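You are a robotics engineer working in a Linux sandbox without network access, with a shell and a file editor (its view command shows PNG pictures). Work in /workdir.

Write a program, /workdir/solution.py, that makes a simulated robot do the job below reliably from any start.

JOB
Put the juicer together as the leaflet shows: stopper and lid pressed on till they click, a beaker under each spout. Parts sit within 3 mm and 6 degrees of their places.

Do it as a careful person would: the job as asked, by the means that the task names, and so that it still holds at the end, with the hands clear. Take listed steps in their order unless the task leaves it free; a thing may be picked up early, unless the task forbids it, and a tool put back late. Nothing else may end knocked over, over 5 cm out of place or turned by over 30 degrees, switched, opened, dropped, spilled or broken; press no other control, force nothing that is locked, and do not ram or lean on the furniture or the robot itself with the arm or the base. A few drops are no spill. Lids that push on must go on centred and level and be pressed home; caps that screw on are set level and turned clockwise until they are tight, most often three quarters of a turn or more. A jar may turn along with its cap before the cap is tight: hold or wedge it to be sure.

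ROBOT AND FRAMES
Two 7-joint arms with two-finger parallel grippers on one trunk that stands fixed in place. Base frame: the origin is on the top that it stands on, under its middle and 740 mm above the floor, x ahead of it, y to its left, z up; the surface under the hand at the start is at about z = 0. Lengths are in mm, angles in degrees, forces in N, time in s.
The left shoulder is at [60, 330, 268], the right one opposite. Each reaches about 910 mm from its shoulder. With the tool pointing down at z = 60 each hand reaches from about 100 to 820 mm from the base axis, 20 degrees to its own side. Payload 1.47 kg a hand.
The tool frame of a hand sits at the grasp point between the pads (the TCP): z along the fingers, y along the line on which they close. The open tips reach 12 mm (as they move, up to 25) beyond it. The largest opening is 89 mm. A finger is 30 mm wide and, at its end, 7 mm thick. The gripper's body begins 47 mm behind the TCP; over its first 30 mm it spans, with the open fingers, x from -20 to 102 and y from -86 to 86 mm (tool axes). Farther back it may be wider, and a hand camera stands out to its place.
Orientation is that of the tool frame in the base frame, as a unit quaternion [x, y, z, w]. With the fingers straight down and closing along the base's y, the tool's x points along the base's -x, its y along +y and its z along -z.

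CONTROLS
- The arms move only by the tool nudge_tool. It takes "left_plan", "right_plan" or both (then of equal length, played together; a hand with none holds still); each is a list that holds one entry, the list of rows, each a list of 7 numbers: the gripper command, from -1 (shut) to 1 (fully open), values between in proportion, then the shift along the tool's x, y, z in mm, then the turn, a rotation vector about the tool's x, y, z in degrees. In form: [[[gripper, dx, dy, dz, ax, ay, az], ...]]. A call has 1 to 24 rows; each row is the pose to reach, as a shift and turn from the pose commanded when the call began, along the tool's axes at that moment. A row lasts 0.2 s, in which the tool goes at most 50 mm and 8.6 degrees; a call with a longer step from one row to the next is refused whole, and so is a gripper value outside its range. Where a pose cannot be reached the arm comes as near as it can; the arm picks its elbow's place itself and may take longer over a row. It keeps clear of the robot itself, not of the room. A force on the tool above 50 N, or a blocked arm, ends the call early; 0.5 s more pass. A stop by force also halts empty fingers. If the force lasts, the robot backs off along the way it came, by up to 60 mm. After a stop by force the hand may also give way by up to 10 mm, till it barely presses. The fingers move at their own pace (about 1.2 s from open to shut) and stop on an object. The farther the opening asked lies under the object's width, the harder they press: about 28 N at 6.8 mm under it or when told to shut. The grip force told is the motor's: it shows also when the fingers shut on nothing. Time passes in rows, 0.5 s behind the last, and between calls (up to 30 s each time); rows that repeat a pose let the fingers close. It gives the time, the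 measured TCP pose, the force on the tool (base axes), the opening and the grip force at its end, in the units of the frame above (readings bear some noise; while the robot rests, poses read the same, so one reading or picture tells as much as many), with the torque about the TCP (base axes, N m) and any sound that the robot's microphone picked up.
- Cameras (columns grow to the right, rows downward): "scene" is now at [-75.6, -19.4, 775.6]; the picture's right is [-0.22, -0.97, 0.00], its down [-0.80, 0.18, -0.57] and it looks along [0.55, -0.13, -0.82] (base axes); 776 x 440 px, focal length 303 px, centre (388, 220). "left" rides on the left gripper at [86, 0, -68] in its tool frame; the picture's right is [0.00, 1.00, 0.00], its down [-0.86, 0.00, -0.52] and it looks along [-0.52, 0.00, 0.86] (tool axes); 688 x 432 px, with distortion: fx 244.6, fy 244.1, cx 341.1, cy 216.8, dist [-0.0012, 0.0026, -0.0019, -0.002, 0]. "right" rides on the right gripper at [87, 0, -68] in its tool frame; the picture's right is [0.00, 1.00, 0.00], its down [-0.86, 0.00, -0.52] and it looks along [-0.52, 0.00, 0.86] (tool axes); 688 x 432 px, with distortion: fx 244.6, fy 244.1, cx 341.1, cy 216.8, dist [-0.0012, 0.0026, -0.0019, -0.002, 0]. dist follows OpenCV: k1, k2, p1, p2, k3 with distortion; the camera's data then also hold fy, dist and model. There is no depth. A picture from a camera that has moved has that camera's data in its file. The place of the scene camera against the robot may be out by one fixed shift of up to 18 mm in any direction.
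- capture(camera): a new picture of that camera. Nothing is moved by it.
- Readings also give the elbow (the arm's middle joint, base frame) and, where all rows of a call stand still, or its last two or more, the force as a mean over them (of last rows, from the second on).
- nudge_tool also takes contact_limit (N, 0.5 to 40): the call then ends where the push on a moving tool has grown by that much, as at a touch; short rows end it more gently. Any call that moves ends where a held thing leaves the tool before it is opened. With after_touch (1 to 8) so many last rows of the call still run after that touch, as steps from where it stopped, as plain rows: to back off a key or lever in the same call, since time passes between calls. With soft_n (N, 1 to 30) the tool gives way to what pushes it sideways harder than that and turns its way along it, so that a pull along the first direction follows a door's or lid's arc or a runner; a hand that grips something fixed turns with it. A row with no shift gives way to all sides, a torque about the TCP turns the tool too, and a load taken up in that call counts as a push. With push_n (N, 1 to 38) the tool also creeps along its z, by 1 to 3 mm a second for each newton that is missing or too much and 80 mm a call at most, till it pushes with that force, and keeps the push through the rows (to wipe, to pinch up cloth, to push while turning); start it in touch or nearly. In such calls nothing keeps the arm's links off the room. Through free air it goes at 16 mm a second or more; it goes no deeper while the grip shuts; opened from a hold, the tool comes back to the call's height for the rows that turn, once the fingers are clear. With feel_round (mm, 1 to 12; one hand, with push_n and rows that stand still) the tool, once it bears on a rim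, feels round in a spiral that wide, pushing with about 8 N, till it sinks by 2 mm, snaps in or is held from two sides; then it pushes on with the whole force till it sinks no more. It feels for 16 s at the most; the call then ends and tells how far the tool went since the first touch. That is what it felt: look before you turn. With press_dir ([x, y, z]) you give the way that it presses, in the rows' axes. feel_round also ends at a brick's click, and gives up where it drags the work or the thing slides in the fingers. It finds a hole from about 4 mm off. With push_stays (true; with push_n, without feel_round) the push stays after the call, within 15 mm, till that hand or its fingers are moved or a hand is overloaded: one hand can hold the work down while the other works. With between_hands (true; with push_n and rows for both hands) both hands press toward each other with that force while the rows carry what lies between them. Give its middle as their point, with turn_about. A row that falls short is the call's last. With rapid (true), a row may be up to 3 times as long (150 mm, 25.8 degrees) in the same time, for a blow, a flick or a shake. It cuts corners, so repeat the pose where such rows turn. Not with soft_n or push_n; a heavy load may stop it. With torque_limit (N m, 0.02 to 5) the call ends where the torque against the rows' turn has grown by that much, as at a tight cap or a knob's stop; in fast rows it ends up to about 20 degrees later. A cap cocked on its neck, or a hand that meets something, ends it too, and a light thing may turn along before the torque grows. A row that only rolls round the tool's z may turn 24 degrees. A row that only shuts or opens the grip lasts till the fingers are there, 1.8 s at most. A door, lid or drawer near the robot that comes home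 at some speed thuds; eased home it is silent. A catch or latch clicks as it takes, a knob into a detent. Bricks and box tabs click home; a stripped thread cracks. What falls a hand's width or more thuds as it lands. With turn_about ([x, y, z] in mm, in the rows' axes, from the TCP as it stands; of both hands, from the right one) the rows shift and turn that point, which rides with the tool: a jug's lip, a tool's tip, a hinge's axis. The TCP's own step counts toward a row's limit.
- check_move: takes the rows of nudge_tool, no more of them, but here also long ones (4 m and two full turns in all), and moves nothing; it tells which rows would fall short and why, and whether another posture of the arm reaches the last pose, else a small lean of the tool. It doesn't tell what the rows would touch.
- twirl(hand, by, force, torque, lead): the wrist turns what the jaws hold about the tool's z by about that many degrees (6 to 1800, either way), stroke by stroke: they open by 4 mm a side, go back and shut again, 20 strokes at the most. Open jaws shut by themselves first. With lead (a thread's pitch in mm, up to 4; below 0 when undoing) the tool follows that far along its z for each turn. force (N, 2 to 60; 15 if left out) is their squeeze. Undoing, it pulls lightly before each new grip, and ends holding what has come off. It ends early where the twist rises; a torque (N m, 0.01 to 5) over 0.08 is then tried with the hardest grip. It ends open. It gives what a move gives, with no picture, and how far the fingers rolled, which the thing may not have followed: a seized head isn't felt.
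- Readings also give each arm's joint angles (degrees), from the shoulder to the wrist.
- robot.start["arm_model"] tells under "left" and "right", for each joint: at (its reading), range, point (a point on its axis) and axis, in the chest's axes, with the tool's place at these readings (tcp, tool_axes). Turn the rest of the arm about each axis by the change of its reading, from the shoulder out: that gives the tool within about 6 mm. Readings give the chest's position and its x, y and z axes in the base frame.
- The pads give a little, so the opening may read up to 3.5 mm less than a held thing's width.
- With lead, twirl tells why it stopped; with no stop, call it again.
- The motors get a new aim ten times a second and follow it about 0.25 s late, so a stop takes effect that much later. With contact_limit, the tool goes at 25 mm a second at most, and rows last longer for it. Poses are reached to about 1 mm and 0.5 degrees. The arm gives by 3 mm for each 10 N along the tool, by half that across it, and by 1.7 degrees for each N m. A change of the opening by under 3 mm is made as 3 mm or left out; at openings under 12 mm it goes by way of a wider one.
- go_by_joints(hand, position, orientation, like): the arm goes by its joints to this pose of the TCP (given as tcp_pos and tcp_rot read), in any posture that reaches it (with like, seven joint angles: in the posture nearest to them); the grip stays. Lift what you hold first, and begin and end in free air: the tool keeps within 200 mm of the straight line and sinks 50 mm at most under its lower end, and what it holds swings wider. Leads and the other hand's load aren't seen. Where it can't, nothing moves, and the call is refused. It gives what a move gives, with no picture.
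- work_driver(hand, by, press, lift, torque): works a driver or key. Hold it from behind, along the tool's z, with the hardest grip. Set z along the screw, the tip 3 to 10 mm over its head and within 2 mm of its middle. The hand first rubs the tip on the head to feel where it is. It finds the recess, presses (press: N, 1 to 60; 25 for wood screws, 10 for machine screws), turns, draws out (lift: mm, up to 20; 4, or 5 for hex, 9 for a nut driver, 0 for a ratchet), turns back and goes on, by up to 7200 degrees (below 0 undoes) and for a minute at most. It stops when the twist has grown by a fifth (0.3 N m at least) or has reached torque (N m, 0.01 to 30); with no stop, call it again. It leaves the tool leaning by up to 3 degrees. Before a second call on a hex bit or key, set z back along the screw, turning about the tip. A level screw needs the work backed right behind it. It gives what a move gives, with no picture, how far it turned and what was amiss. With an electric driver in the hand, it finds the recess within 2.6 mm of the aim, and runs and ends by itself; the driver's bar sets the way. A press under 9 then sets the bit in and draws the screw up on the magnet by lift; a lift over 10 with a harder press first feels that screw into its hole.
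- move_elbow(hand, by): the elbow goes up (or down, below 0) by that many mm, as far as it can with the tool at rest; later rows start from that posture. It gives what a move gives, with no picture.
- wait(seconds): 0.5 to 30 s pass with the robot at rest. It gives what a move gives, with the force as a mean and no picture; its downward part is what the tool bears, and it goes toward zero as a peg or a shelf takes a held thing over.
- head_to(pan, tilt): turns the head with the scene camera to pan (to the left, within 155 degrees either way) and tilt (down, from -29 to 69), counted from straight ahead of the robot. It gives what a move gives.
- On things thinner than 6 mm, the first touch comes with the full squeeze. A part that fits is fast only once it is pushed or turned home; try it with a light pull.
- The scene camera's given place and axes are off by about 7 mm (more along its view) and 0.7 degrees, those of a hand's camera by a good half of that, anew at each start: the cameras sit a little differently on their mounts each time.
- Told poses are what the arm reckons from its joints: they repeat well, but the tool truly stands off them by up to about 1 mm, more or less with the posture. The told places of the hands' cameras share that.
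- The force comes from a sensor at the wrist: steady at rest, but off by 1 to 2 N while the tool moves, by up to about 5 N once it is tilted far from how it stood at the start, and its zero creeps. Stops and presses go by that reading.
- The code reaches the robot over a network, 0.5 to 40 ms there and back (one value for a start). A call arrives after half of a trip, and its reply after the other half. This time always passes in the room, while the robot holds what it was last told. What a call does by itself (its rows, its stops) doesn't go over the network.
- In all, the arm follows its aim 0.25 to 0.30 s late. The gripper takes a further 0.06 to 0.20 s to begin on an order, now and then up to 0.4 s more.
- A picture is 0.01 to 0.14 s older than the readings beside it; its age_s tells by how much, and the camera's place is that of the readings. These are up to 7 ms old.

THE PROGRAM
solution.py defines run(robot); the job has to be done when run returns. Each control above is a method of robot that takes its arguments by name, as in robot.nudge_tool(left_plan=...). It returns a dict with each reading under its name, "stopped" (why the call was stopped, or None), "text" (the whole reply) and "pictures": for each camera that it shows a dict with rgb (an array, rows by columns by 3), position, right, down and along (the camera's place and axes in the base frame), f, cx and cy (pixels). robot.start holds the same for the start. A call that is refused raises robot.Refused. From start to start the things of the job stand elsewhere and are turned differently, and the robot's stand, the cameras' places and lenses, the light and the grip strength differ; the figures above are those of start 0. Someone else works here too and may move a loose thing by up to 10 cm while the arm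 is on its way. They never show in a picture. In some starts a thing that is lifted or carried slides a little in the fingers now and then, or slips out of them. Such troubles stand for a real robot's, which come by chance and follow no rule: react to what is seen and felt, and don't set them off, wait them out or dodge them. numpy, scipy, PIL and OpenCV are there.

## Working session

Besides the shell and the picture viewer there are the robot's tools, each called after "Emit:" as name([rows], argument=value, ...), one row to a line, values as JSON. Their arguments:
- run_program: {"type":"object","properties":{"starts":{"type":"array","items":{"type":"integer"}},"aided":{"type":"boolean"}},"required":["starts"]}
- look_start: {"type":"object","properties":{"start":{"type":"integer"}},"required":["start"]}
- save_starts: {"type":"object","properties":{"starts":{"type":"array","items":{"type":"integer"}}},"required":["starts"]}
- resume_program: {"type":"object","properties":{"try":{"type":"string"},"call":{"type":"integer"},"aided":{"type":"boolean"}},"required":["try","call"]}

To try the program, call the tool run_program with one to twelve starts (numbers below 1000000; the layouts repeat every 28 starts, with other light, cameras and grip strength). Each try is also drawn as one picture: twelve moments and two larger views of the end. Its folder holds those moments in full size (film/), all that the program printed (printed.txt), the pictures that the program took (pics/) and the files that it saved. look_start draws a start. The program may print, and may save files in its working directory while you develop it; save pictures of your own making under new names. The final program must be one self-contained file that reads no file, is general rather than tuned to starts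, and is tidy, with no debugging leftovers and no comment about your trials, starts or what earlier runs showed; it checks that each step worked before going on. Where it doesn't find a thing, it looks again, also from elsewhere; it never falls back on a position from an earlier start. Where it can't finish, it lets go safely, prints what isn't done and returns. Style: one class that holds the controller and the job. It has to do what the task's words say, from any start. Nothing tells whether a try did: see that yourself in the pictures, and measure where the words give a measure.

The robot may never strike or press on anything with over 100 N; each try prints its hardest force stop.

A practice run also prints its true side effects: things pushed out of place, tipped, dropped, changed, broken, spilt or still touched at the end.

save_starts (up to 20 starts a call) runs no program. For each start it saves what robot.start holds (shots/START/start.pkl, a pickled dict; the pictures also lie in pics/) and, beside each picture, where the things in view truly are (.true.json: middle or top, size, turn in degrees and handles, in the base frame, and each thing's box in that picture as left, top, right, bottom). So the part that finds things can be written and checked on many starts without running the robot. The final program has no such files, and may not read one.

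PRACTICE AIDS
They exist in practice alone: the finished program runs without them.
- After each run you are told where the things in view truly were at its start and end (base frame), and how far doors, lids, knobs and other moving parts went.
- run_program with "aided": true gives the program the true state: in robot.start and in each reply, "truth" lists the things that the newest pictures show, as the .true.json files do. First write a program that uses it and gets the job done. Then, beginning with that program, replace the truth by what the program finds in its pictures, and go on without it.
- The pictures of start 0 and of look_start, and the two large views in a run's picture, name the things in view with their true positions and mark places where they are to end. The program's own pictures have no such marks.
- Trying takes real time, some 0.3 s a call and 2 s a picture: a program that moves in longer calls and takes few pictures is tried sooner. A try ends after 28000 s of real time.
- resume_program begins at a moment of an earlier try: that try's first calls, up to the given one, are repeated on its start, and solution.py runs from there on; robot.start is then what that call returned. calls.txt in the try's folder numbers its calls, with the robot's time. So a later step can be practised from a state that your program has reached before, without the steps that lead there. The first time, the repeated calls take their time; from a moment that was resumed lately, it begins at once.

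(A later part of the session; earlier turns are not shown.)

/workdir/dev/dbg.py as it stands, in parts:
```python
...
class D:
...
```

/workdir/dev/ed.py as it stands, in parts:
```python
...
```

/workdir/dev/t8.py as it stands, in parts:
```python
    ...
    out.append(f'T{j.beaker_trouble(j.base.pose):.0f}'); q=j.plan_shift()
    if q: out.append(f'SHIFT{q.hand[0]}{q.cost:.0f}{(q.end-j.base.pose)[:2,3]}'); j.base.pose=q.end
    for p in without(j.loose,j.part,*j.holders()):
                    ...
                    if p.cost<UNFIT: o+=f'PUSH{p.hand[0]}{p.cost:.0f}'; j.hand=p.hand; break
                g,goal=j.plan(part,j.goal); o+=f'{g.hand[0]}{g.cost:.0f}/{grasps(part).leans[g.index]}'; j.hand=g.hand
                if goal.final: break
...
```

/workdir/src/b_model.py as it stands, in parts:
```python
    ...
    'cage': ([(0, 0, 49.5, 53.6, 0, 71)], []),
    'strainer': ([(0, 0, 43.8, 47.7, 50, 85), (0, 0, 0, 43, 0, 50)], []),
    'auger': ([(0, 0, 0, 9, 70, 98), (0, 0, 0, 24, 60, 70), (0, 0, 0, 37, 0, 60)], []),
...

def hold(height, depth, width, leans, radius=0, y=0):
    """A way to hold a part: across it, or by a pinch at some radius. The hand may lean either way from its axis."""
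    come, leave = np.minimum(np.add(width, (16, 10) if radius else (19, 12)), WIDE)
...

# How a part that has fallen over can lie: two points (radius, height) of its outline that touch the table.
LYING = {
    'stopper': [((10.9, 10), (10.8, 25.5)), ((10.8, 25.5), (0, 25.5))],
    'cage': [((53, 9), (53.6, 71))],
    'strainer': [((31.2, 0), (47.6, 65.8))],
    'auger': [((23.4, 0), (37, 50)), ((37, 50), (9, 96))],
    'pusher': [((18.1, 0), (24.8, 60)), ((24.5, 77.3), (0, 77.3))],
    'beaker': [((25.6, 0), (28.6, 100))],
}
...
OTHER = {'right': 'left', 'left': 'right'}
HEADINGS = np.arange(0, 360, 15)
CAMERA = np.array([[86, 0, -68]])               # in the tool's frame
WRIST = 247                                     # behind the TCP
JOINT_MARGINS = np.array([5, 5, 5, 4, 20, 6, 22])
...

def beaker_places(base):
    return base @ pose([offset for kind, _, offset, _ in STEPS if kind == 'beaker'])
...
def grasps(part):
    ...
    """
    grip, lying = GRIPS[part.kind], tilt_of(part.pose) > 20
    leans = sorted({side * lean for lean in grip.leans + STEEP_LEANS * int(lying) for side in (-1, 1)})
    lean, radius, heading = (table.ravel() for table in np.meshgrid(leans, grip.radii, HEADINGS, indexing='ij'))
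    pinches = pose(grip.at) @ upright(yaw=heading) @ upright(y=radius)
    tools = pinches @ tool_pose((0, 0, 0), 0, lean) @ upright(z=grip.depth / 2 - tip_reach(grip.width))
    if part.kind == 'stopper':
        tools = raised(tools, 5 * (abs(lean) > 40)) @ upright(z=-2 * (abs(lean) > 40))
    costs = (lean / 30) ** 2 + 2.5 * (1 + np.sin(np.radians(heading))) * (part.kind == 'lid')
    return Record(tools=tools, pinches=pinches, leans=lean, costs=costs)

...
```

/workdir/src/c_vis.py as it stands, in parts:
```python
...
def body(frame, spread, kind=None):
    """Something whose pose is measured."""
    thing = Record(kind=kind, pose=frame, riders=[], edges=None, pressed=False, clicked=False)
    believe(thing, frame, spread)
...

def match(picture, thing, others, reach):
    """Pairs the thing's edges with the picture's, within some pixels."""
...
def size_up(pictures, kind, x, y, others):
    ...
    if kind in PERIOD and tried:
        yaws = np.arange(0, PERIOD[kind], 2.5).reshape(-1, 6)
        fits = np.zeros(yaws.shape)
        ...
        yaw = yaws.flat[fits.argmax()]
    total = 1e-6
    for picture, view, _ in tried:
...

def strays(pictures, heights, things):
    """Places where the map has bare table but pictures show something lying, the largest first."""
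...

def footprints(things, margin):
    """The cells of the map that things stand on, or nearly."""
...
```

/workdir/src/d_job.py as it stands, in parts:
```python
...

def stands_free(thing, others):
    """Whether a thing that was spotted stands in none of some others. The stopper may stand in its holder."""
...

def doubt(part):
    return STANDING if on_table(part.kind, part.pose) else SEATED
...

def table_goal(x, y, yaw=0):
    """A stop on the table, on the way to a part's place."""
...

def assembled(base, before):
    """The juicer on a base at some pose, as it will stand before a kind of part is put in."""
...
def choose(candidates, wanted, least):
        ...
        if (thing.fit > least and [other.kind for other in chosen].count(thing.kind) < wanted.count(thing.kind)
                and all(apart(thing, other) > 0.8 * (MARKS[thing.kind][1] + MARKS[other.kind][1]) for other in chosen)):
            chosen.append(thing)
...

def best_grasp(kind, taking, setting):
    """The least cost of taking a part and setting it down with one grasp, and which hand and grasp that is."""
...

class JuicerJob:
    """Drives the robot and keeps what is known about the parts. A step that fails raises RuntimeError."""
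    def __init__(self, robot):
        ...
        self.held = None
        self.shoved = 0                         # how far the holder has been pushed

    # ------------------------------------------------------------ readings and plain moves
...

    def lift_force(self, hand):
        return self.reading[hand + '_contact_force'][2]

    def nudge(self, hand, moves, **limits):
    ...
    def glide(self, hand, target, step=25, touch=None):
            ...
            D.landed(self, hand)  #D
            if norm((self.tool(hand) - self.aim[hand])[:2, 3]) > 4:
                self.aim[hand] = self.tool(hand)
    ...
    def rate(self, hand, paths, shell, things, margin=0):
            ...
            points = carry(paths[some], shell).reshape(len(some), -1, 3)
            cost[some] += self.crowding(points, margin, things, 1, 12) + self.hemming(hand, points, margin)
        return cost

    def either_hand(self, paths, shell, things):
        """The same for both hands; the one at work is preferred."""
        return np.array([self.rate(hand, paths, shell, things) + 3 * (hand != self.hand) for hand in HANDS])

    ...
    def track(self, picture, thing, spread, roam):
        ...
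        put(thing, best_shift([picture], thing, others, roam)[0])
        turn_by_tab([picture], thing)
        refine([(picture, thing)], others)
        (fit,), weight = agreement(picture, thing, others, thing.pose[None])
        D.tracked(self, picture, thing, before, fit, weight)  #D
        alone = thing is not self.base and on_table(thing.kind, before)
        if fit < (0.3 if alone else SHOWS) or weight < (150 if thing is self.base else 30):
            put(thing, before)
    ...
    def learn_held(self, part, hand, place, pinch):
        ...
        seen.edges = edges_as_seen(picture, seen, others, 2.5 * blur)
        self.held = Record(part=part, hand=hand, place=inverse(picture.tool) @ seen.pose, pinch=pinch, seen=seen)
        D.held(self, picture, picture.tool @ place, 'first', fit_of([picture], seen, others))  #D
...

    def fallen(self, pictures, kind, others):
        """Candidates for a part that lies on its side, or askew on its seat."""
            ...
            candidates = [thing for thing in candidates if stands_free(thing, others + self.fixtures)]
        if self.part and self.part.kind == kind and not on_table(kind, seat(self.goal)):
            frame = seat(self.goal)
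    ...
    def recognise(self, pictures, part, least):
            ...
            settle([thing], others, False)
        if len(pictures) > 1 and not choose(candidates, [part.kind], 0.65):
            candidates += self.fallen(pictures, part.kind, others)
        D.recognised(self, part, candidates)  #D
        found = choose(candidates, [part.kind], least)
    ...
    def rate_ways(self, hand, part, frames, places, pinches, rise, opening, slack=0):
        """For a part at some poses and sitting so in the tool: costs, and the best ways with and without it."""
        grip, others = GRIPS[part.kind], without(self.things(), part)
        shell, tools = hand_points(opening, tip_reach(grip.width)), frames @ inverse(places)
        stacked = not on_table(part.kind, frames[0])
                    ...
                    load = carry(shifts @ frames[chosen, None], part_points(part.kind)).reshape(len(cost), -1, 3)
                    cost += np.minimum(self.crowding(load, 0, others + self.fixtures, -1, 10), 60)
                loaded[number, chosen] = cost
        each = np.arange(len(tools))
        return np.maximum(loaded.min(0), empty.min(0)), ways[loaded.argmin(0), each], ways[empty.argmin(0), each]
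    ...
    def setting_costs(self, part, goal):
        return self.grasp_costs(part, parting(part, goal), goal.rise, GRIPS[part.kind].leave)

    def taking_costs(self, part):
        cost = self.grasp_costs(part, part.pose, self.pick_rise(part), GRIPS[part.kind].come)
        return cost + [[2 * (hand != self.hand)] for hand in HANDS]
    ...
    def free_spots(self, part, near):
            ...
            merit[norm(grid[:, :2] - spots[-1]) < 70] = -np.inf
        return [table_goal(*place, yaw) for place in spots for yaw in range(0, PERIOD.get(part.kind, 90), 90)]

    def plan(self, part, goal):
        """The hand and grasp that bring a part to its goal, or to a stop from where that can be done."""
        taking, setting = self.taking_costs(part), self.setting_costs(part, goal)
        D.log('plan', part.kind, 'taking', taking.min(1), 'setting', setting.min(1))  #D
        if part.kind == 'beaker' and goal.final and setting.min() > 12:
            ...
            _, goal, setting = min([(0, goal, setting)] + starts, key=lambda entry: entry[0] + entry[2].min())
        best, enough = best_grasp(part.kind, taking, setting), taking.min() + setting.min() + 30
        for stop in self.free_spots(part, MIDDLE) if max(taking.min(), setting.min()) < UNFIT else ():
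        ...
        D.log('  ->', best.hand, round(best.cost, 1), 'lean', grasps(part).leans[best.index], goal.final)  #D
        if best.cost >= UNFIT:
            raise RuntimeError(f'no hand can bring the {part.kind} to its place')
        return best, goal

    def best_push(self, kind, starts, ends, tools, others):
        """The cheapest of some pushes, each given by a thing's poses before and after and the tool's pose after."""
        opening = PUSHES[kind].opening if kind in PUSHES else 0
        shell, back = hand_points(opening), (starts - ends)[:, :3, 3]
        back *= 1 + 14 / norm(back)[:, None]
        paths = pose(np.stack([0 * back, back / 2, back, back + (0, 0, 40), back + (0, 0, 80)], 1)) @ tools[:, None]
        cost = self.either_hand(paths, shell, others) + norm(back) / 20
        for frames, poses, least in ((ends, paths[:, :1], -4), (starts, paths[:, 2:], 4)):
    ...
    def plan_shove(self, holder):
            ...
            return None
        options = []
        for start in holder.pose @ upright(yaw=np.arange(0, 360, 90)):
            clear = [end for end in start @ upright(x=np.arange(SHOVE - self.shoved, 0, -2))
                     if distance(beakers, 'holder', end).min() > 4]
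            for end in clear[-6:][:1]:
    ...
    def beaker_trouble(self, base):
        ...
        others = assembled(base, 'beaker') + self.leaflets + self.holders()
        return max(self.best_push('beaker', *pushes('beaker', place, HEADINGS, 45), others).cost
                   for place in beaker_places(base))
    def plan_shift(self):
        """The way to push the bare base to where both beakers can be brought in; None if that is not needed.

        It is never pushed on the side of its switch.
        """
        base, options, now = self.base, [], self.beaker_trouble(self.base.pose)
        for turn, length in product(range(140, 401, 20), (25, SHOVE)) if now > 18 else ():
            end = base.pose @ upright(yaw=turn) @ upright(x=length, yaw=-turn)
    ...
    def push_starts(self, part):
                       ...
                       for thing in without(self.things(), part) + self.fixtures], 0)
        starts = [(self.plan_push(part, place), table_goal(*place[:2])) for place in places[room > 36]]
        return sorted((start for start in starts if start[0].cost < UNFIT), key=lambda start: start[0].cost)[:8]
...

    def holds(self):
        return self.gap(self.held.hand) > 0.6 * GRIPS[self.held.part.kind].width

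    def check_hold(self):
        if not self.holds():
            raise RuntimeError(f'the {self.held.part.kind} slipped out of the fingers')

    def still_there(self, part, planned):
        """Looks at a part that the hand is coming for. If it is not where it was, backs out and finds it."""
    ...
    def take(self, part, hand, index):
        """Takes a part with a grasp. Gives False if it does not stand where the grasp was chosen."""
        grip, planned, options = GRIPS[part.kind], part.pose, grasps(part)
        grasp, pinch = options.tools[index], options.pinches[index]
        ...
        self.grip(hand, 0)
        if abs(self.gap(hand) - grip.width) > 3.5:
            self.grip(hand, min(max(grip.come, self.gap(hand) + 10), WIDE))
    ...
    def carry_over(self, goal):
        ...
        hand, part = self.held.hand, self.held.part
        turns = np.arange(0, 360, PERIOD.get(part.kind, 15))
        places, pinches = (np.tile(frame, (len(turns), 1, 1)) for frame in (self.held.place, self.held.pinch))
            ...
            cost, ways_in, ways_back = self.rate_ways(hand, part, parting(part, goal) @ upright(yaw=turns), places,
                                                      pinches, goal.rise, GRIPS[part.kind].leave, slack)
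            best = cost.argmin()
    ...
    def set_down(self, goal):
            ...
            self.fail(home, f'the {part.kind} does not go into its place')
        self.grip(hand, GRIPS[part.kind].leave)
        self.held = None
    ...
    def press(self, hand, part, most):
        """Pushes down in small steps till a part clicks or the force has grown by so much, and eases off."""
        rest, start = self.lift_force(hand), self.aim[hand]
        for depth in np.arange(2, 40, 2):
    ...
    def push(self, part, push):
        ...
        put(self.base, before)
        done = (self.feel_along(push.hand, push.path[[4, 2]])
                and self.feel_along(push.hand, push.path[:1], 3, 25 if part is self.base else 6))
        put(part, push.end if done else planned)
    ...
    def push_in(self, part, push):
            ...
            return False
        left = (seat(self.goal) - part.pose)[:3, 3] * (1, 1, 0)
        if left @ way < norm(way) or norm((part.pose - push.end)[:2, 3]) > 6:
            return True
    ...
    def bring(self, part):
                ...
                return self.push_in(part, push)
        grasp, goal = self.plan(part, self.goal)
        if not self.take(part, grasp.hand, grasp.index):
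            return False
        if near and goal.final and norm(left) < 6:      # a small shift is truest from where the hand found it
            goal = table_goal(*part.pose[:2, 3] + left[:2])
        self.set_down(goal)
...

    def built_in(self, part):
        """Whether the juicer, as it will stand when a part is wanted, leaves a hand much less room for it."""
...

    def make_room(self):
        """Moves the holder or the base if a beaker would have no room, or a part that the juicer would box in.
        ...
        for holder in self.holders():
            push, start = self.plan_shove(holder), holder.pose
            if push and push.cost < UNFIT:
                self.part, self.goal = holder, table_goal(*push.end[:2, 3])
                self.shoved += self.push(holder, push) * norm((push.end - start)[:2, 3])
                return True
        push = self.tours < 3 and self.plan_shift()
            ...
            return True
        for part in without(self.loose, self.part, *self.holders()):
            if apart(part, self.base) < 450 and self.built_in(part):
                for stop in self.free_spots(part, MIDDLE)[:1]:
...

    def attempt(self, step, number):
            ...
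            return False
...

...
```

```bash
cd /workdir; PYTHONPATH=dev python3 - <<'E'
from ed import *
cut(B,"\ndef hold(height","# How a part that has fallen over can lie","""
def hold(height, depth, gaps, leans, radius=0, y=0):
    \"\"\"A way to hold a part: across it, or by a pinch at some radius, with the hand leaning either way from its axis.

    The gaps are the width between the pads and the openings to come and to leave with.
    \"\"\"
    return Record(at=(0, y, height), depth=depth, width=gaps[0], come=gaps[1], leave=gaps[2],
                  leans=sorted({side * lean for lean in leans for side in (-1, 1)}), radii=sorted({-radius, radius}))


# How a part is taken.
GRIPS = {
    'bowl': hold(52, 20, (5.5, 24, 17), (0, 15), radius=56.7),
    'stopper': hold(19, 13, (21.5, 40, 31), (0, 15, 30, 45)),
    'cage': hold(63, 16, (6, 22, 16), (0, 10), radius=50.7),
    'strainer': hold(77, 16, (6, 22, 16), (0, 8), radius=44.4),
    'auger': hold(88, 19, (18, 38, 30), (0, 15, 30, 45, 65, 85)),
    'lid': hold(100, 30, (47, 68, 60), (0, 15, 30, 45, 65), y=-28),
    'pusher': hold(69, 26, (49, 68, 62), (0, 15, 30, 45, 65)),
    'beaker': hold(87, 26, (56, 74, 68), (0, 15, 30, 45, 60, 75)),
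}

# And how when it has fallen over.
FALLEN_GRIPS = {
    'stopper': [hold(11, -6, (21.5, 42, 34), (45,)), hold(22, 8, (21.5, 42, 31), (75, 90, 105)),
                hold(14.5, -6, (21.5, 42, 34), (135,))],
    'cage': [hold(63, 16, (7.5, 26, 20), (0, 15, 30, 45), radius=50.7),
             hold(6, 14, (8, 26, 20), (150, 165, 180), radius=49.5)],
    'strainer': [hold(77, 16, (7.5, 26, 20), (0, 15, 30, 45), radius=44.4),
                 hold(6, 20, (71, 89, 85), range(60, 166, 15))],
    'auger': [hold(88, 19, (18, 38, 30), range(30, 106, 15)), hold(45, 20, (72, 89, 85), range(45, 136, 15))],
    'pusher': [hold(69, 22, (49, 68, 62), range(30, 106, 15)), hold(30, 20, (38, 60, 52), range(60, 151, 15))],
    'beaker': [hold(80, 26, (56, 76, 68), range(30, 91, 15)), hold(40, 26, (54, 76, 68), range(45, 151, 15))],
}

""")
sub(B,"""HEADINGS = np.arange(0, 360, 15)
""","""HEADINGS = np.arange(0, 360, 15)
WIDE = 89                                       # the largest opening
""")
cut(B,"    grip, lying = GRIPS[part.kind], tilt_of","    pinches = pose(grip.at)","""    grip = part.grip
    lean, radius, heading = (table.ravel() for table in np.meshgrid(grip.leans, grip.radii, HEADINGS, indexing='ij'))
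""")
sub(B,"""    if part.kind == 'stopper':
        tools =""","""    if grip is GRIPS['stopper']:
        tools =""")
sub(B,"""    costs = (lean / 30) ** 2 + 2.5 * (1 + np.sin(np.radians(heading))) * (part.kind == 'lid')
""","""    costs = (lean / 30) ** 2 * (grip is GRIPS[part.kind] or len(grip.radii) > 1)
    costs += 2.5 * (1 + np.sin(np.radians(heading))) * (part.kind == 'lid')
""")
sub(B,"""def beaker_places(base):""","""def has_fallen(thing):
    return thing.kind in LYING and tilt_of(thing.pose) > 20 and on_table(thing.kind, thing.pose)


def beaker_places(base):""")
# ---- vision
sub(C,"thing = Record(kind=kind, pose=frame, riders=[], edges=None, pressed=False, clicked=False)","thing = Record(kind=kind, pose=frame, grip=GRIPS.get(kind), riders=[], edges=None, pressed=False, clicked=False)")
sub(C,"""def match(picture, thing, others, reach):""","""def turn_fits(picture, thing, others):
    \"\"\"Turns of a thing about its axis, all round, and how well it would fit a picture at each.\"\"\"
    yaws, others = np.arange(0, PERIOD[thing.kind], 2.5), [other for other in others if other is not thing]
    frames = (thing.pose @ upright(yaw=yaws)).reshape(-1, 6, 4, 4)
    return yaws, np.hstack([agreement(picture, body(some[3], STANDING, thing.kind), others, some)[0] for some in frames])


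def match(picture, thing, others, reach):""")
cut(C,"        yaws = np.arange(0, PERIOD[kind], 2.5).reshape(-1, 6)","    total = 1e-6","""        turns = [(*turn_fits(picture, view, others), weight) for picture, view, weight in tried[:4]]
        yaw = turns[0][0][sum(weight * fit for _, fit, weight in turns).argmax()]
""")
cut(C,"def strays(pictures","def footprints","""def strays(pictures, kind, heights, things):
    \"\"\"Places where the map has bare table but all pictures show something of a part's size, the likeliest first.\"\"\"
    radius, colour = MARKS[kind][1:3]
    ground = np.moveaxis(np.mgrid[tuple(slice(axis.start, axis.stop, 5) for axis in GROUND)], 0, -1)
    views, covered, tinted = 0, 0, 0
    for picture in pictures:
        camera = camera_of(picture)
        pixels = project(picture, camera, np.dstack([ground, np.full(ground.shape[:2], min(radius, 30))]))
        seen = (sample(picture.free, pixels) > 0.9) & (norm(ground - camera[:2, 3]) < 1.6 * camera[2, 3])
        views, covered = views + seen, covered + seen * (1 - sample(picture.colours['table'], pixels))
        tinted = tinted + seen * sample(picture.colours[colour], pixels)
    bare = np.kron((heights == 0) & ~footprints(things, 3), np.ones((2, 2))) * (views >= 2)
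    filled = bare * np.clip(3 * covered / np.maximum(views, 1) - 2, 0, 1)
    inner, outer, tint = (ndimage.gaussian_filter(values, radius / share) for values, share in (
        (filled, 8), (filled, 4), (filled * tinted / np.maximum(views, 1), 8)))
    score = (inner - outer) * (0.4 + tint)
    peaks = np.argwhere((score == ndimage.maximum_filter(score, 9)) & (score > max(0.01, 0.2 * score.max())))
    return [ground[tuple(peak)] for peak in sorted(peaks, key=lambda peak: -score[tuple(peak)])]


def size_up_lying(pictures, kind, place, others):
    \"\"\"A part laid at a place in the way that fits the nearest pictures best.\"\"\"
    pictures = sorted(pictures, key=lambda picture: norm(picture.told[:2, 3] - place))[:4]
    tried = []
    for rest in lying_poses(kind):
        for yaw in range(0, 360 if tilt_of(rest) < 170 else 1, 8):
            thing = body(upright(*place, 0, yaw) @ rest, STANDING, kind)
            thing.pose, thing.fit, thing.weight = best_shift(pictures, thing, others, min(MARKS[kind][1] / 1.5, 15))
            tried.append(thing)
    tried = sorted(tried, key=lambda thing: -thing.fit)[:6]
    for thing in tried:
        about = level_axes(thing.pose, middle(kind, thing.pose))
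        fit = hunt(pictures, thing, others, thing.pose, np.multiply(STANDING, 0.4), about, 150)
        thing.fit = fit * min(thing.weight / 50, 1)
    return max(tried, key=lambda thing: thing.fit)


""")
sub(B,"""    'cage': [((53, 9), (53.6, 71))],
    'strainer': [((31.2, 0), (47.6, 65.8))],""","""    'cage': [((53, 9), (53.6, 71)), ((53.6, 71), (0, 71))],
    'strainer': [((31.2, 0), (47.6, 65.8)), ((47.7, 85), (0, 85))],""")
sub(B,"""    'beaker': [((25.6, 0), (28.6, 100))],""","""    'beaker': [((25.6, 0), (28.6, 100)), ((28.6, 100), (0, 100))],""")
E
cd dev; cat > t40.py <<'E'
from t19 import *
np.set_printoptions(precision=1,suppress=True,linewidth=200,legacy='1.25')
def show(t): return f'{t.fit:.2f}@{middle(t.kind,t.pose)}t{tilt_of(t.pose):.0f}y{np.degrees(np.arctan2(t.pose[1,2],t.pose[0,2])):.0f}'
def case(run,ns,kind,at):
    j,e,L=state(run,ns[0]); ps=[runpic(run,n) for n in ns]
    part=min((t for t in j.things() if t.kind==kind),key=lambda t:norm(t.pose[:2,3]-at)); others=without(j.things(),part)
    return j,ps,part,others
CASES=(('020_start149',(316,318,321),'beaker',(224,262)),('020_start152',(73,75,77),'stopper',(392,-540)),('020_start152',(289,292,296),'pusher',(253,383)),('020_start140',(251,253,255),'strainer',(493,34)))
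if __name__=='__main__':
    ims=[]
    for run,ns,kind,at in CASES:
        j,ps,part,others=case(run,ns,kind,at); t0=time.time()
        S=strays(ps,kind,j.heights,others+j.fixtures); print(kind,at,*S[:6],len(S))
        T=[size_up_lying(ps,kind,s,others) for s in S[:4]]; print('  ',*map(show,T),round(time.time()-t0,1))
        t=max(T,key=lambda t:t.fit); ims+=[overlay(p,[t],size=300,pad=25) for p in ps]
        m=middle(kind,t.pose); f=body(upright(*m[:2])@upright(yaw=180)@upright(*-m[:2])@t.pose,STANDING,kind)
        print('   flipped',hunt(ps,f,others,f.pose,np.multiply(STANDING,0.4),level_axes(f.pose,middle(kind,f.pose)),150))
    mont(ims,cols=3)
E
OMP_NUM_THREADS=1 python3 t40.py
```

```text
beaker (224, 262) [215 270] [-20 385] [460 495] [540 295] [-30 195] [135 350] 8
   0.88@[223.8 261.7  27.1]t88y141 0.24@[-16.9 366.1  27.1]t88y168 0.25@[450.2 479.   27.1]t88y32 0.42@[568.4 307.8  27.1]t88y-82 5.0
   flipped 0.43399975495699866
stopper (392, -540) [ 390 -535] [ -15 -335] [ 565 -260] [ 615 -290] [ 595 -255] [395 -70] 6
   0.61@[ 392.2 -539.3   10.9]t90y131 0.06@[ -12.6 -332.4   10.9]t90y177 0.25@[ 560.8 -263.1   10.9]t90y-56 0.00@[ 610.3 -288.7   10.9]t90y-120 3.2
   flipped 0.39723970809781384
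pusher (253, 383) [260 385] [340 260] [105 -70] [-25 -50] [305 305] [-50  -5] 8
   0.58@[252.9 382.9  22.3]t84y-4 0.21@[316.5 287.3  22.3]t84y-68 0.06@[106.8 -73.1  22.3]t84y112 0.15@[-20.2 -30.7  22.3]t84y-8 7.4
   flipped 0.2784078799784526
strainer (493, 34) [500  30] [795 165] [725 -80] [ 610 -270] [430 350] [305 340] 6
   0.56@[493.8  33.8  40.6]t76y1 0.00@[780.  150.   40.6]t76y0 0.18@[737.1 -67.7  40.6]t76y-87 0.53@[ 591.1 -282.8   40.5]t76y117 7.1
   flipped 0.1227665590130827
```

```bash
cd /workdir; PYTHONPATH=dev python3 - <<'E'
from ed import *
cut(J,"def stands_free(thing, others):","def doubt(part)","""def overlap(one, other):
    \"\"\"Whether two things on the table are too near each other for both to be there.\"\"\"
    return apart(one, other) < 0.8 * (MARKS[one.kind][1] + MARKS[other.kind][1])


def stands_free(thing, others):
    \"\"\"Whether a thing that was spotted stands in none of some others. The stopper may stand in its holder.\"\"\"
    points = carry(thing.pose, part_points(thing.kind))
    return not any(distance(points, other.kind, other.pose).min() < -8
                   or (other.kind in GRIPS and on_table(other.kind, other.pose) and overlap(thing, other))
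                   for other in others if other.kind != 'holder')


""")
sub(J,"""                and all(apart(thing, other) > 0.8 * (MARKS[thing.kind][1] + MARKS[other.kind][1]) for other in chosen)):""",
"""                and not any(overlap(thing, other) for other in chosen)):""")
cut(J,"def table_goal(x, y, yaw=0):","def assembled","""def table_goal(frame):
    \"\"\"A stop on the table, on the way to a part's place.\"\"\"
    return Record(support=body(frame, KNOWN), offset=(0, 0, 0), rise=PICK_RISE, final=False)


""")
sub(J,"table_goal(*place, yaw) for place","table_goal(upright(*place, 0, yaw)) for place")
sub(J,"table_goal(*place[:2])) for place","table_goal(pose(place))) for place")
sub(J,"table_goal(*part.pose[:2, 3] + left[:2])","table_goal(upright(*part.pose[:2, 3] + left[:2]))")
sub(J,"table_goal(*push.end[:2, 3])","table_goal(push.end)")
cut(J,"def best_grasp(kind, taking, setting):","class JuicerJob","""def best_grasp(part, taking, setting):
    \"\"\"The least cost of taking a part and setting it down with one grasp, and which hand and grasp that is.\"\"\"
    setting = setting.reshape(len(HANDS), -1, len(HEADINGS))
    setting = np.min([np.roll(setting, turn // 15, -1) for turn in range(0, 360, period(part))], 0)
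    cost = taking + setting.reshape(taking.shape)
    side, index = np.unravel_index(cost.argmin(), cost.shape)
    return Record(cost=cost.min(), hand=list(HANDS)[side], grip=part.grip, index=index)


""")
sub(J,"""def doubt(part):""","""def period(part):
    \"\"\"The steps in which a part may be turned about its axis when it is set down. Any will do after a fall.\"\"\"
    return PERIOD.get(part.kind, 15) if part.grip is GRIPS[part.kind] else 15


def doubt(part):""")
sub(J,"        self.shoved = 0                         # how far the holder has been pushed\n","        self.first_seen = {}                    # where a thing stood before it was pushed aside\n        self.handled = False                    # whether a part was moved since this was last cleared\n")
sub(J,"""            if norm((self.tool(hand) - self.aim[hand])[:2, 3]) > 4:""","""            if norm((self.tool(hand) - self.aim[hand])[:2, 3]) > 4 and norm(self.force(hand)) < 5:""")
sub(J,"""    def lift_force(self, hand):
        return self.reading[hand + '_contact_force'][2]
""","""    def force(self, hand):
        return np.array(self.reading[hand + '_contact_force'])
""")
s=open(J).read().replace("self.lift_force(hand)","self.force(hand)[2]"); open(J,'w').write(s)
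# track
cut(J,"        turn_by_tab([picture], thing)\n        refine([(picture, thing)], others)","        refine([(picture, thing)], others)","""        turn_by_tab([picture], thing)
        if thing.kind == 'cage' and not has_fallen(thing):
            yaws, fit = turn_fits(picture, thing, others)
            stand(thing, thing.pose @ upright(yaw=wrap(yaws[fit.argmax()], 180)), spread)
""")
sub(J,"weight < (150 if thing is self.base else 30):","weight < (90 if thing is self.base else 30):")
sub(J,"""        self.held = Record(part=part, hand=hand, place=inverse(picture.tool) @ seen.pose, pinch=pinch, seen=seen)""",
"""        self.held = Record(part=part, hand=hand, place=inverse(picture.tool) @ seen.pose, pinch=pinch, seen=seen)""")
cut(J,"    def fallen(self, pictures, kind, others):","        if self.part and self.part.kind == kind and not on_table","""    def fallen(self, pictures, kind, others, hints=()):
        \"\"\"Candidates for a part that has fallen over, at some places or wherever one may be, or askew on its seat.\"\"\"
        candidates = []
        if self.heights is not None and kind in LYING:
            candidates += [size_up_lying(pictures, kind, place, others)
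                           for place in [*hints, *strays(pictures, kind, self.heights, others + self.fixtures)[:4]]]
            candidates = [thing for thing in candidates if stands_free(thing, others + self.fixtures)]
""")
sub(J,"""        \"\"\"Looks for a part round where it was; with several pictures also for a fallen one. Gives whether it shows.\"\"\"""",
"""        \"\"\"Looks for a part round where it was, standing or fallen. Gives whether it shows.\"\"\"""")
sub(J,"""        if len(pictures) > 1 and not choose(candidates, [part.kind], 0.65):
            candidates += self.fallen(pictures, part.kind, others)
""","""        hints = [thing.pose[:2, 3] for thing in choose(candidates, [part.kind], 0.3)]
        if hints or len(pictures) > 1:
            candidates += self.fallen(pictures, part.kind, others, hints)
""")
# ways
sub(J,"        grip, others = GRIPS[part.kind], without(self.things(), part)\n        shell, tools","        grip, others = part.grip, without(self.things(), part)\n        shell, tools")
sub(J,"""                    cost += np.minimum(self.crowding(load, 0, others + self.fixtures, -1, 10), 60)
""","""                    cost += np.minimum(self.crowding(load, 0, others + self.fixtures, -1, 10), 60)
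                    cost += sum(UNFIT * (room < -3) for room in self.clearances(load, 0, self.base.riders, 10))
""")
sub(J,"goal.rise, GRIPS[part.kind].leave)\n\n    def taking","goal.rise, part.grip.leave)\n\n    def taking")
sub(J,"self.pick_rise(part), GRIPS[part.kind].come)","self.pick_rise(part), part.grip.come)")
sub(J,"self.hemming(hand, points, margin)\n        return cost","self.hemming(hand, points + (0, 0, margin),\n                                                                                    margin)\n        return cost")
sub(J,"""            cost[some] += self.crowding(points, margin, things, 1, 12) + self.hemming(hand, points + (0, 0, margin),
                                                                                    margin)
""","""            cost[some] += self.crowding(points, margin, things, 1, 12)
            cost[some] += self.hemming(hand, points + (0, 0, margin), margin)
""")
cut(J,"    def plan(self, part, goal):","        D.log('plan', part.kind","""    def plan_rescue(self, part, goal):
        \"\"\"The grasp that stands up a part that has fallen over, or lays it where that can be done; and its goal.\"\"\"
        standing, rest = self.free_spots(part, MIDDLE)[:4], next(lying_poses(part.kind))
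        tables = {}

        def cheapest(start, ends):
            options = []
            for part.grip in FALLEN_GRIPS[part.kind]:
                taking = costs(start)
                options += [(best_grasp(part, taking, costs(end) + later), end) for later, end in ends
                            if taking.min() < UNFIT]
            return min(options, key=lambda option: option[0].cost, default=(Record(cost=np.inf), None))

        def costs(stop):
            key = id(part.grip), id(stop)
            if key not in tables:
                tables[key] = self.setting_costs(part, stop) if stop else self.taking_costs(part)
            return tables[key]

        ends = [(0, stop) for stop in standing] + [(10, goal)]
        best = cheapest(None, ends)
        D.log('rescue', part.kind, 'direct', best[0].cost)  #D
        if best[0].cost > 45:
            lying = [table_goal(seat(stop) @ upright(yaw=yaw) @ rest) for stop in standing for yaw in range(0, 360, 45)]
            best = cheapest(None, ends + [(cheapest(stop, ends)[0].cost + 10, stop) for stop in lying])
        D.log('  ->', best[0].cost, best[1] and (best[0].hand, best[0].grip.at, twist(seat(best[1]))))  #D
        return best

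    def plan(self, part, goal):
        \"\"\"The grasp that brings a part to its goal, or to a stop from where that can be done; and which of them.\"\"\"
        part.grip = GRIPS[part.kind]
        taking, setting = self.taking_costs(part), self.setting_costs(part, goal)
""")
s=open(J).read().replace("best_grasp(part.kind, ","best_grasp(part, "); open(J,'w').write(s)
sub(J,"""        if best.cost >= UNFIT:
            raise RuntimeError(f'no hand can bring the {part.kind} to its place')
        return best, goal
""","""        return best, goal
""")
sub(J,"""        grasp, goal = self.plan(part, self.goal)
        if not self.take(part, grasp.hand, grasp.index):""","""        grasp, goal = (self.plan_rescue if has_fallen(part) else self.plan)(part, self.goal)
        if grasp.cost >= UNFIT:
            raise RuntimeError(f'no hand can bring the {part.kind} to its place')
        part.grip = grasp.grip
        if not self.take(part, grasp.hand, grasp.index):""")
sub(J,"""        left = (seat(self.goal) - part.pose)[:3, 3]
        near =""","""        self.handled, left = True, (seat(self.goal) - part.pose)[:3, 3]
        near =""")
sub(J,"        opening = PUSHES[kind].opening if kind in PUSHES else 0\n","        opening = PUSHES[kind].opening\n")
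sub(J,"""        options = []
        for start in holder.pose @ upright(yaw=np.arange(0, 360, 90)):
            clear = [end for end in start @ upright(x=np.arange(SHOVE - self.shoved, 0, -2))
                     if distance(beakers, 'holder', end).min() > 4]""","""        options, origin = [], self.first_seen.setdefault('holder', holder.pose[:3, 3])
        for start in holder.pose @ upright(yaw=np.arange(0, 360, 90)):
            clear = [end for end in start @ upright(x=np.arange(SHOVE, 0, -2))
                     if distance(beakers, 'holder', end).min() > 4 and norm(end[:3, 3] - origin) < SHOVE + 1]""")
sub(J,"""        \"\"\"The way to push the bare base to where both beakers can be brought in; None if that is not needed.

        It is never pushed on the side of its switch.
        \"\"\"""","""        \"\"\"The way to push the bare base to where both beakers can be brought in; None if that is not needed.\"\"\"""")
sub(J,"product(range(140, 401, 20), (25, SHOVE))","product(range(0, 360, 10), (25, SHOVE))")
cut(J,"    def holds(self):","    def check_hold","""    def holds(self):
        \"\"\"Whether the part is still in the fingers, which are first given time to shut if they are under way.\"\"\"
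        hand, width = self.held.hand, self.held.part.grip.width
        if 0.6 * width < self.gap(hand) < width - 2:
            self.nudge(hand, np.zeros((5, 6)))
        return self.gap(hand) > 0.6 * width

""")
sub(J,"grip, planned, options = GRIPS[part.kind], part.pose, grasps(part)","grip, planned, options = part.grip, part.pose, grasps(part)")
sub(J,"        if abs(self.gap(hand) - grip.width) > 3.5:","        if abs(self.gap(hand) - grip.width) > max(3.5, 0.1 * grip.width):")
sub(J,"turns = np.arange(0, 360, PERIOD.get(part.kind, 15))","turns = np.arange(0, 360, period(part))")
sub(J,"pinches, goal.rise, GRIPS[part.kind].leave, slack)","pinches, goal.rise, part.grip.leave, slack)")
sub(J,"        self.grip(hand, GRIPS[part.kind].leave)","        self.grip(hand, part.grip.leave)")
sub(J,"""        done = (self.feel_along(push.hand, push.path[[4, 2]])
                and self.feel_along(push.hand, push.path[:1], 3, 25 if part is self.base else 6))""","""        way, how = (push.path[0] - push.path[2])[:3, 3], PUSHES[part.kind]
        done = (self.feel_along(push.hand, push.path[[4, 2]])
                and self.feel_along(push.hand, [pose(way * how.lag / norm(way)) @ push.path[0]], 3, how.force))""")
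sub(J,"""            push, start = self.plan_shove(holder), holder.pose
""","""            push = self.plan_shove(holder)
""")
sub(J,"                self.shoved += self.push(holder, push) * norm((push.end - start)[:2, 3])\n","                self.push(holder, push)\n")
cut(J,"    def run(self):","        print('The juicer is put together.'","""    def check_beakers(self):
        \"\"\"Looks at the beakers in turn, till one is still in its place after the other was last moved.\"\"\"
        for step in STEPS[-2:] * 3:
            self.loose.append(self.placed.pop(step))
            self.handled = False
            if not (self.do_step(step) and self.handled):
                break

    def run(self):
        \"\"\"Does the steps in their order and leaves the hands clear.\"\"\"
        if all(self.do_step(step) for step in STEPS):
            self.check_beakers()
        done = len(self.placed) == len(STEPS)
""")
E
grep -n "GRIPS\[" src/d_job.py; cd dev; sed -i 's/j.base.pose=q.end/j.base.pose=q.end; out.append(f"T{j.beaker_trouble(q.end):.0f}")/; s/g,goal=j.plan(part,j.goal); o+=/g,goal=j.plan(part,j.goal); o+="XXXX"*int(g.cost>=UNFIT); o+=/' t8.py; OMP_NUM_THREADS=1 python3 t8.py 0 2 & OMP_NUM_THREADS=1 python3 t8.py 7 23; wait
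```

```text
37:    return PERIOD.get(part.kind, 15) if part.grip is GRIPS[part.kind] else 15
599:            for part.grip in FALLEN_GRIPS[part.kind]:
622:        part.grip = GRIPS[part.kind]
7 R T19 bowl:r9/0 stop:r18/-30 cage:r9/0 stra:r7/0 auge:r1/-15 lid:r9/0 push:r1/0 beak:r2/-30>PUSHr22 beak:r11/-30 32s
0 R SHOVEr9[-44.   0.] T132 SHIFTr3[ 10. -43.] T3 bowl:r1/-15 stop:r5/0 cage:r7/0 stra:r7/0 auge:r1/-15 lid:r0/0 push:r1/0 beak:r1/-15>PUSHr3 beak:r6/-30 72s
23 R T240 SHIFTl22[39. 21.] T6 bowl:r0/0 stop:r5/0 cage:r7/0 stra:r7/0 auge:r10/-30 lid:r1/-15 push:r1/-15 beak:r1/-15>PUSHr6 beak:r5/-30 53s
2 R T341 SHIFTr46[ 42. -12.] T28 bowl:r1/-15 stop:r5/0 cage:r7/0 stra:r7/0 auge:r0/0 lid:r0/0 push:r1/0 beak:r5/-30 beak:r0/-15>PUSHr29 42s
```

```bash
cd /workdir; PYTHONPATH=dev python3 - <<'E'
from ed import *
sub(J,"""    def either_hand(self, paths, shell, things):""","""    def either_hand(self, paths, shell, things, margin=0):""")
sub(J,"self.rate(hand, paths, shell, things) + 3 * (hand != self.hand)","self.rate(hand, paths, shell, things, margin) + 3 * (hand != self.hand)")
sub(J,"    def best_push(self, kind, starts, ends, tools, others):","    def best_push(self, kind, starts, ends, tools, others, margin=0):")
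sub(J,"cost = self.either_hand(paths, shell, others) + norm(back) / 20","cost = self.either_hand(paths, shell, others, margin) + norm(back) / 20")
sub(J,"*pushes('beaker', place, HEADINGS, 45), others).cost","*pushes('beaker', place, HEADINGS, 45), others, 2).cost")
E
cd dev; cat > t42.py <<'E'
from t13 import *
L=int(sys.argv[1]); j=fake(L); j.begin(STEPS[0]); base=j.base
if L==7: base.pose=upright(196.3,-489.4,0,126)
out=[f'{L} {base.pose[:2,3]} now {j.beaker_trouble(base.pose):.0f}']
for turn in range(0,360,10):
  for n in (25,44):
    end=base.pose@upright(yaw=turn)@upright(x=n,yaw=-turn)
    c=j.best_push('base',*pushes('base',end,[yaw_of(end)+turn],n),without(j.things(),base))
    if c.cost<UNFIT and (t:=j.beaker_trouble(end))<UNFIT: out.append(f'{turn}/{n}:{c.hand[0]}{c.cost:.0f}T{t:.0f}')
print(*out)
E
export OMP_NUM_THREADS=1; (python3 t42.py 7; python3 t42.py 0) & (python3 t42.py 2; python3 t42.py 23); wait
```

```text
7 [ 196. -489.] now 108 300/44:r3T23
2 [ 188. -147.] now 341 0/44:r46T29
0 [ 527. -143.] now 132 130/25:r27T13 130/44:r28T13 190/25:r2T13 190/44:r3T13 200/25:r2T13 200/44:r3T13 210/25:r2T13 210/44:r3T13 220/25:r2T13 220/44:r3T13 230/25:r2T13 230/44:r3T13 240/25:r6T13 240/44:r7T13
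23 [221. -75.] now 242 170/44:r20T29 200/25:r17T27 200/44:r18T15 210/25:r16T23 210/44:r17T11 220/25:l24T23 220/44:r23T9 230/25:l21T21 230/44:l22T6
```

```bash
cd /workdir/dev; cat > t44.py <<'E'
from t40 import *
def rescue(j,part,tag):
    t0=time.time(); out=[]
    for n in range(3):
        if not has_fallen(part): break
        g,goal=j.plan_rescue(part,j.goal)
        if g.cost>=UNFIT: out.append(f'XXX{g.cost:.0f}'); break
        part.grip=g.grip; out.append(f"{g.hand[0]}{g.cost:.0f} z{g.grip.at[2]}/{grasps(part).leans[g.index]}>{'F' if goal.final else 'L' if tilt_of(seat(goal))>20 else 'S'}")
        part.pose=seat(goal); j.hand=g.hand
        if goal.final: break
    print(tag,part.kind,*out,f'{time.time()-t0:.0f}s',flush=True)
if sys.argv[1]=='real':
    for run,ns,kind,at in CASES:
        j,ps,part,others=case(run,ns,kind,at); part.pose=size_up_lying(ps,kind,at,others).pose
        st=[s for s in STEPS if s[0]==kind][0]; j.goal=Record(support=[t for t in j.things() if t.kind==st[1]][0],offset=st[2],rise=st[3],final=True)
        rescue(j,part,run)
else:
    rng=np.random.default_rng(int(sys.argv[1]))
    for rep in range(int(sys.argv[2])):
      for n in (1,2,3,4,6,7):
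        if len(sys.argv)>3 and STEPS[n][0] not in sys.argv[3:]: continue
        L=int(rng.integers(28)); j,part=upto(L,n); rests=list(lying_poses(part.kind))
        for _ in range(200):
            i=0 if rng.random()<0.7 else len(rests)-1
            p=part.pose[:2,3]+rng.normal(0,50,2); f=upright(*p,0,rng.uniform(0,360))@rests[i]; P=carry(f,part_points(part.kind))
            if min(distance(P,t.kind,t.pose).min() for t in without(j.things(),part)+j.fixtures)>3 and j.clutter_distance(P).min()>0: break
        part.pose=f; rescue(j,part,f'L{L} {p.round()} rest{i}')
E
export OMP_NUM_THREADS=1; timeout 570 python3 t44.py real & timeout 570 python3 t44.py 1 2; wait
```

```text
L13 [ 308. -322.] rest1 stopper XXX250 9s
L14 [  66. -150.] rest0 cage XXX308 19s
020_start149 beaker r25 z40/-105>L r4 z80/75>S 36s
020_start152 stopper r26 z22/75>F 1s
L2 [459. -15.] rest1 strainer XXX225 31s
L0 [295. 280.] rest0 auger l27 z88/90>S 5s
020_start152 pusher XXXinf 22s
L25 [379. 396.] rest0 pusher r15 z69/75>S 6s
L5 [327. 164.] rest1 beaker l24 z40/135>L l4 z80/75>S 32s
020_start140 strainer XXX271 38s
L25 [427. 198.] rest1 stopper XXX246 10s
L7 [ 170. -285.] rest0 cage XXX305 13s
L21 [ 440. -100.] rest0 strainer r2 z77/-15>S 11s
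L23 [201. 253.] rest0 auger l3 z45/45>S 4s
L1 [315. 125.] rest1 pusher r28 z30/-105>F 2s
L19 [321. 182.] rest0 beaker r2 z80/90>S 4s
```

```bash
cd /workdir/dev; cat > t45.py <<'E'
from t40 import *
def whyg(j,part,frame,leave,top=1,hands=HANDS):
    o=grasps(part); g=part.grip; shell=hand_points(g.leave if leave else g.come,tip_reach(g.width)); T=frame@o.tools
    rub=distance(carry(o.tools,shell),part.kind,pose(),20).min(1)-1
    for hand in hands:
        R=rooms(j,hand,T,shell,without(j.things(),part)); R['self']=rub; M=np.array(list(R.values())); w=M.min(0)
        for i in np.argsort(-w)[:top]: print('     ',hand[0],'lean',o.leans[i],'down',round(180-tilt_of(T[i])),{k:round(float(v[i])) for k,v in R.items() if v[i]<6})
def table(j,part,stops):
    for part.grip in FALLEN_GRIPS[part.kind]:
        o=grasps(part); print('  grip',part.grip.at[2])
        for name,stop in stops:
            c=j.setting_costs(part,stop) if stop else j.taking_costs(part); c=c.min(0)
            print('    ',name,{int(l):round(c[o.leans==l].min()) for l in part.grip.leans if c[o.leans==l].min()<UNFIT})
            if c.min()>=UNFIT: whyg(j,part,seat(stop) if stop else part.pose,bool(stop),hands=['right'] if stop else HANDS)
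if __name__=='__main__':
  if sys.argv[1]=='real':
    for run,ns,kind,at in CASES[2:]:
        j,ps,part,others=case(run,ns,kind,at); part.pose=size_up_lying(ps,kind,at,others).pose; print(kind)
        table(j,part,[('take',None)])
  else:
    for kind in sys.argv[1:]:
        j,part=upto(3,[s[0] for s in STEPS].index(kind)); j.loose=[part]; j.base.pose=upright(500,600); j.placed={}; j.heights[:]=0; j.room=clutter_room(j.heights); j.leaflets=[]
        R=list(lying_poses(kind)); print(kind); part.pose=upright(400,-330)@R[-1]
        table(j,part,[('take last rest',None),('stand',table_goal(upright(400,-330))),('lie-x',table_goal(upright(400,-330,0,180)@R[0])),('lie+y',table_goal(upright(400,-330,0,90)@R[0]))])
E
export OMP_NUM_THREADS=1; python3 t45.py real; python3 t45.py stopper cage strainer
```

```text
pusher
  grip 69
     take {}
      r lean -75 down 17 {'h.beaker307': -2, 'h.tab': 0}
      l lean 75 down 9 {'h.clut': -2, 'h.beaker307': -2}
  grip 30
     take {}
      r lean 75 down 17 {'h.beaker307': -2, 'h.tab': -2, 'a.oarm': 3}
      l lean 60 down 24 {'h.clut': 2, 'h.beaker307': -2, 'h.tab': 4}
strainer
  grip 77
     take {}
      r lean -45 down 70 {'h.base-153': -8, 'h.bowl-154': -8, 'h.stopper-71': -7, 'h.cage-154': -3, 'h.leaflet199': -24, 'a.cage-154': 3, 'a.wall': 4, 'self': 3}
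      l lean -45 down 34 {'h.leaflet199': -25, 'a.leaflet199': -22, 'self': 3}
  grip 6
     take {-120: 69, -105: 61, -90: 60, -75: 60, 75: 61, 90: 60, 105: 61, 120: 62}
stopper
  grip 11
     take last rest {}
      r lean -45 down 135 {'reach': -50, 'h.tab': -140, 'a.tab': -196}
      l lean -45 down 135 {'reach': -50, 'h.tab': -140, 'a.tab': -8}
     stand {45: 9}
     lie-x {}
      r lean -45 down 47 {'h.tab': -6, 'self': 5}
     lie+y {-45: 10}
  grip 22
     take last rest {}
      r lean -105 down 75 {'reach': -50, 'h.tab': -32, 'a.wall': -18}
      l lean -105 down 75 {'h.tab': -32}
     stand {}
      r lean 90 down 90 {'h.tab': -40, 'a.tab': -30, 'a.col': -45, 'self': 4}
     lie-x {-105: 9, -90: 6, -75: 12, 75: 13}
     lie+y {-105: 9, -90: 6, -75: 9, 75: 9, 90: 6, 105: 9}
  grip 14.5
     take last rest {-135: 11}
     stand {}
      r lean 135 down 135 {'reach': -50, 'h.tab': -140, 'a.tab': -196, 'self': 5}
     lie-x {}
      r lean -135 down 45 {'h.tab': -7, 'self': 5}
     lie+y {}
      r lean 135 down 47 {'h.tab': -6, 'self': 5}
cage
  grip 63
     take last rest {}
      r lean -45 down 135 {'reach': -50, 'h.tab': -139, 'a.tab': -172, 'a.col': -39, 'self': 3}
      l lean -45 down 135 {'reach': -50, 'h.tab': -139, 'self': 3}
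     stand {-45: 7, -30: 2, -15: 0, 0: 0, 15: 0, 30: 2, 45: 7}
     lie-x {}
      r lean -30 down 97 {'self': 2}
     lie+y {-45: 15, -30: 4, -15: 4, 0: 6, 30: 14}
  grip 6
     take last rest {-180: 36, -165: 30, -150: 27, 150: 27, 165: 30, 180: 36}
     stand {}
      r lean -150 down 150 {'reach': -50, 'h.tab': -191, 'a.tab': -265, 'self': 5}
     lie-x {}
      r lean -150 down 98 {'a.wall': -18, 'self': 5}
     lie+y {-180: 40, 150: 27, 165: 36, 180: 40}
strainer
  grip 77
     take last rest {}
      r lean 45 down 135 {'reach': -50, 'h.tab': -183, 'a.tab': -194, 'self': 3}
      l lean -45 down 135 {'reach': -50, 'h.tab': -139, 'self': 3}
     stand {-45: 8, -30: 2, -15: 0, 0: 0, 15: 0, 30: 2, 45: 8}
     lie-x {}
      r lean -30 down 85 {'self': 2}
     lie+y {-30: 3, -15: 1, 0: 3, 30: 4}
  grip 6
     take last rest {-165: 5, -150: 5, -135: 6, -120: 8, -105: 8, -90: 8, 120: 7, 135: 6, 150: 5, 165: 5}
     stand {}
      r lean 75 down 75 {'reach': -50, 'h.tab': -32, 'self': -1}
     lie-x {}
      r lean -90 down 20 {'h.tab': 4, 'self': -1}
     lie+y {}
      r lean 90 down 14 {'self': -1}
```

```bash
cd /workdir; PYTHONPATH=dev python3 - <<'E'
from ed import *
sub(B,"[(0, 0, 43.8, 47.7, 50, 85), (0, 0, 0, 43, 0, 50)]","[(0, 0, 43.8, 47.7, 50, 85), (0, 0, 0, 43, 28, 50), (0, 0, 0, 37, 0, 28)]")
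sub(B,"costs = (lean / 30) ** 2 * (grip is","costs = (wrap(lean, 180) / 30) ** 2 * (grip is")
sub(B,"""def beaker_places(base):""","""def grips_for(part):
    return FALLEN_GRIPS[part.kind] if has_fallen(part) else [GRIPS[part.kind]]


def beaker_places(base):""")
cut(J,"    def built_in(self, part):","    def make_room","""    def access(self, part, loose):
        \"\"\"The least cost of taking a part in any way, if the loose things were these.\"\"\"
        kept, self.loose, costs = self.loose, loose, []
        for part.grip in grips_for(part):
            costs.append(self.taking_costs(part).min())
        self.loose = kept
        return min(costs)

    def built_in(self, part):
        \"\"\"Whether the juicer, as it will stand when a part is wanted, leaves a hand much less room for it.\"\"\"
        built = assembled(self.base.pose, part.kind)[1:]
        later = [thing for thing in self.loose if all(thing.kind != other.kind for other in built)] + built
        return self.access(part, self.loose) < min(self.access(part, later) - 25, UNFIT)

    def put_aside(self, parts):
        \"\"\"Takes the first of some parts to a free spot. Gives whether there was one.\"\"\"
        for part in parts:
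            for stop in self.free_spots(part, MIDDLE):
                D.log('put aside', part.kind)  #D
                self.part, self.goal = part, stop
                self.bring(part)
                return True
        return False

    def unblock(self, part):
        \"\"\"Takes away a part that keeps the hands from another. Gives whether there was one.\"\"\"
        others = [other for other in without(self.loose, part, *self.holders()) if apart(other, part) < 250]
        return self.access(part, self.loose) >= UNFIT and self.put_aside(
            other for other in others if self.access(part, without(self.loose, other)) < UNFIT)

""")
cut(J,"        for part in without(self.loose, self.part, *self.holders()):\n            if apart","    def attempt","""        return self.put_aside(part for part in without(self.loose, self.part, *self.holders())
                              if apart(part, self.base) < 450 and self.built_in(part))

""")
sub(J,"""        if not part.clicked and (part.pressed or not self.is_home(part, limit)) and not self.bring(part):
            return False
""","""        if not part.clicked and (part.pressed or not self.is_home(part, limit)):
            if (number and self.unblock(part)) or not self.bring(part):
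                return False
""")
E
cd dev; cat > t46.py <<'E'
from t45 import *
kind=sys.argv[1]; gi=int(sys.argv[2])
j,part=upto(3,[s[0] for s in STEPS].index(kind)); j.loose=[part]; j.base.pose=upright(500,600); j.placed={}; j.heights[:]=0; j.room=clutter_room(j.heights); j.leaflets=[]
R=list(lying_poses(kind)); part.grip=FALLEN_GRIPS[kind][gi]; o=grasps(part)
for y in range(0,360,45):
    st=table_goal(upright(400,-330,0,y)@R[0]); c=j.setting_costs(part,st)[0]; print(y,{int(l):round(c[o.leans==l].min()) for l in part.grip.leans if c[o.leans==l].min()<UNFIT},round(c.min()))
    if y==0: print((carry(seat(st)@o.tools,hand_points(part.grip.leave,tip_reach(part.grip.width)))[...,2].min(1).reshape(-1,24).max(1)))
E
export OMP_NUM_THREADS=1; python3 t46.py stopper 2;  python3 t46.py stopper 0; timeout 470 python3 t44.py real & timeout 470 python3 t44.py 1 2 ; wait
```

```text
0 {} 225
[-5.2  2.5]
45 {} 217
90 {} 217
135 {} 219
180 {} 219
225 {} 219
270 {} 217
315 {} 217
0 {} 212
[ 2.3 -7. ]
45 {} 212
90 {} 212
135 {} 212
180 {} 212
225 {} 212
270 {} 212
315 {} 212
L13 [ 308. -322.] rest1 stopper XXX250 8s
L14 [  66. -150.] rest0 cage XXX255 18s
020_start149 beaker r25 z40/-105>L r4 z80/75>S 26s
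020_start152 stopper r26 z22/75>F 1s
020_start152 pusher XXXinf 20s
L2 [459. -15.] rest1 strainer r18 z6/-105>L r1 z77/0>S 45s
L0 [295. 280.] rest0 auger l27 z88/90>S 5s
L25 [379. 396.] rest0 pusher r15 z69/75>S 5s
020_start140 strainer r73 z6/-90>L r1 z77/0>S 47s
L5 [327. 164.] rest1 beaker l24 z40/135>L l4 z80/75>S 29s
L25 [427. 198.] rest1 stopper XXX246 12s
L7 [ 170. -285.] rest0 cage XXX257 17s
L21 [ 440. -100.] rest0 strainer r2 z77/-15>S 11s
L23 [201. 253.] rest0 auger l3 z45/45>S 6s
L1 [315. 125.] rest1 pusher r28 z30/-105>F 4s
L19 [321. 182.] rest0 beaker r2 z80/90>S 6s
```

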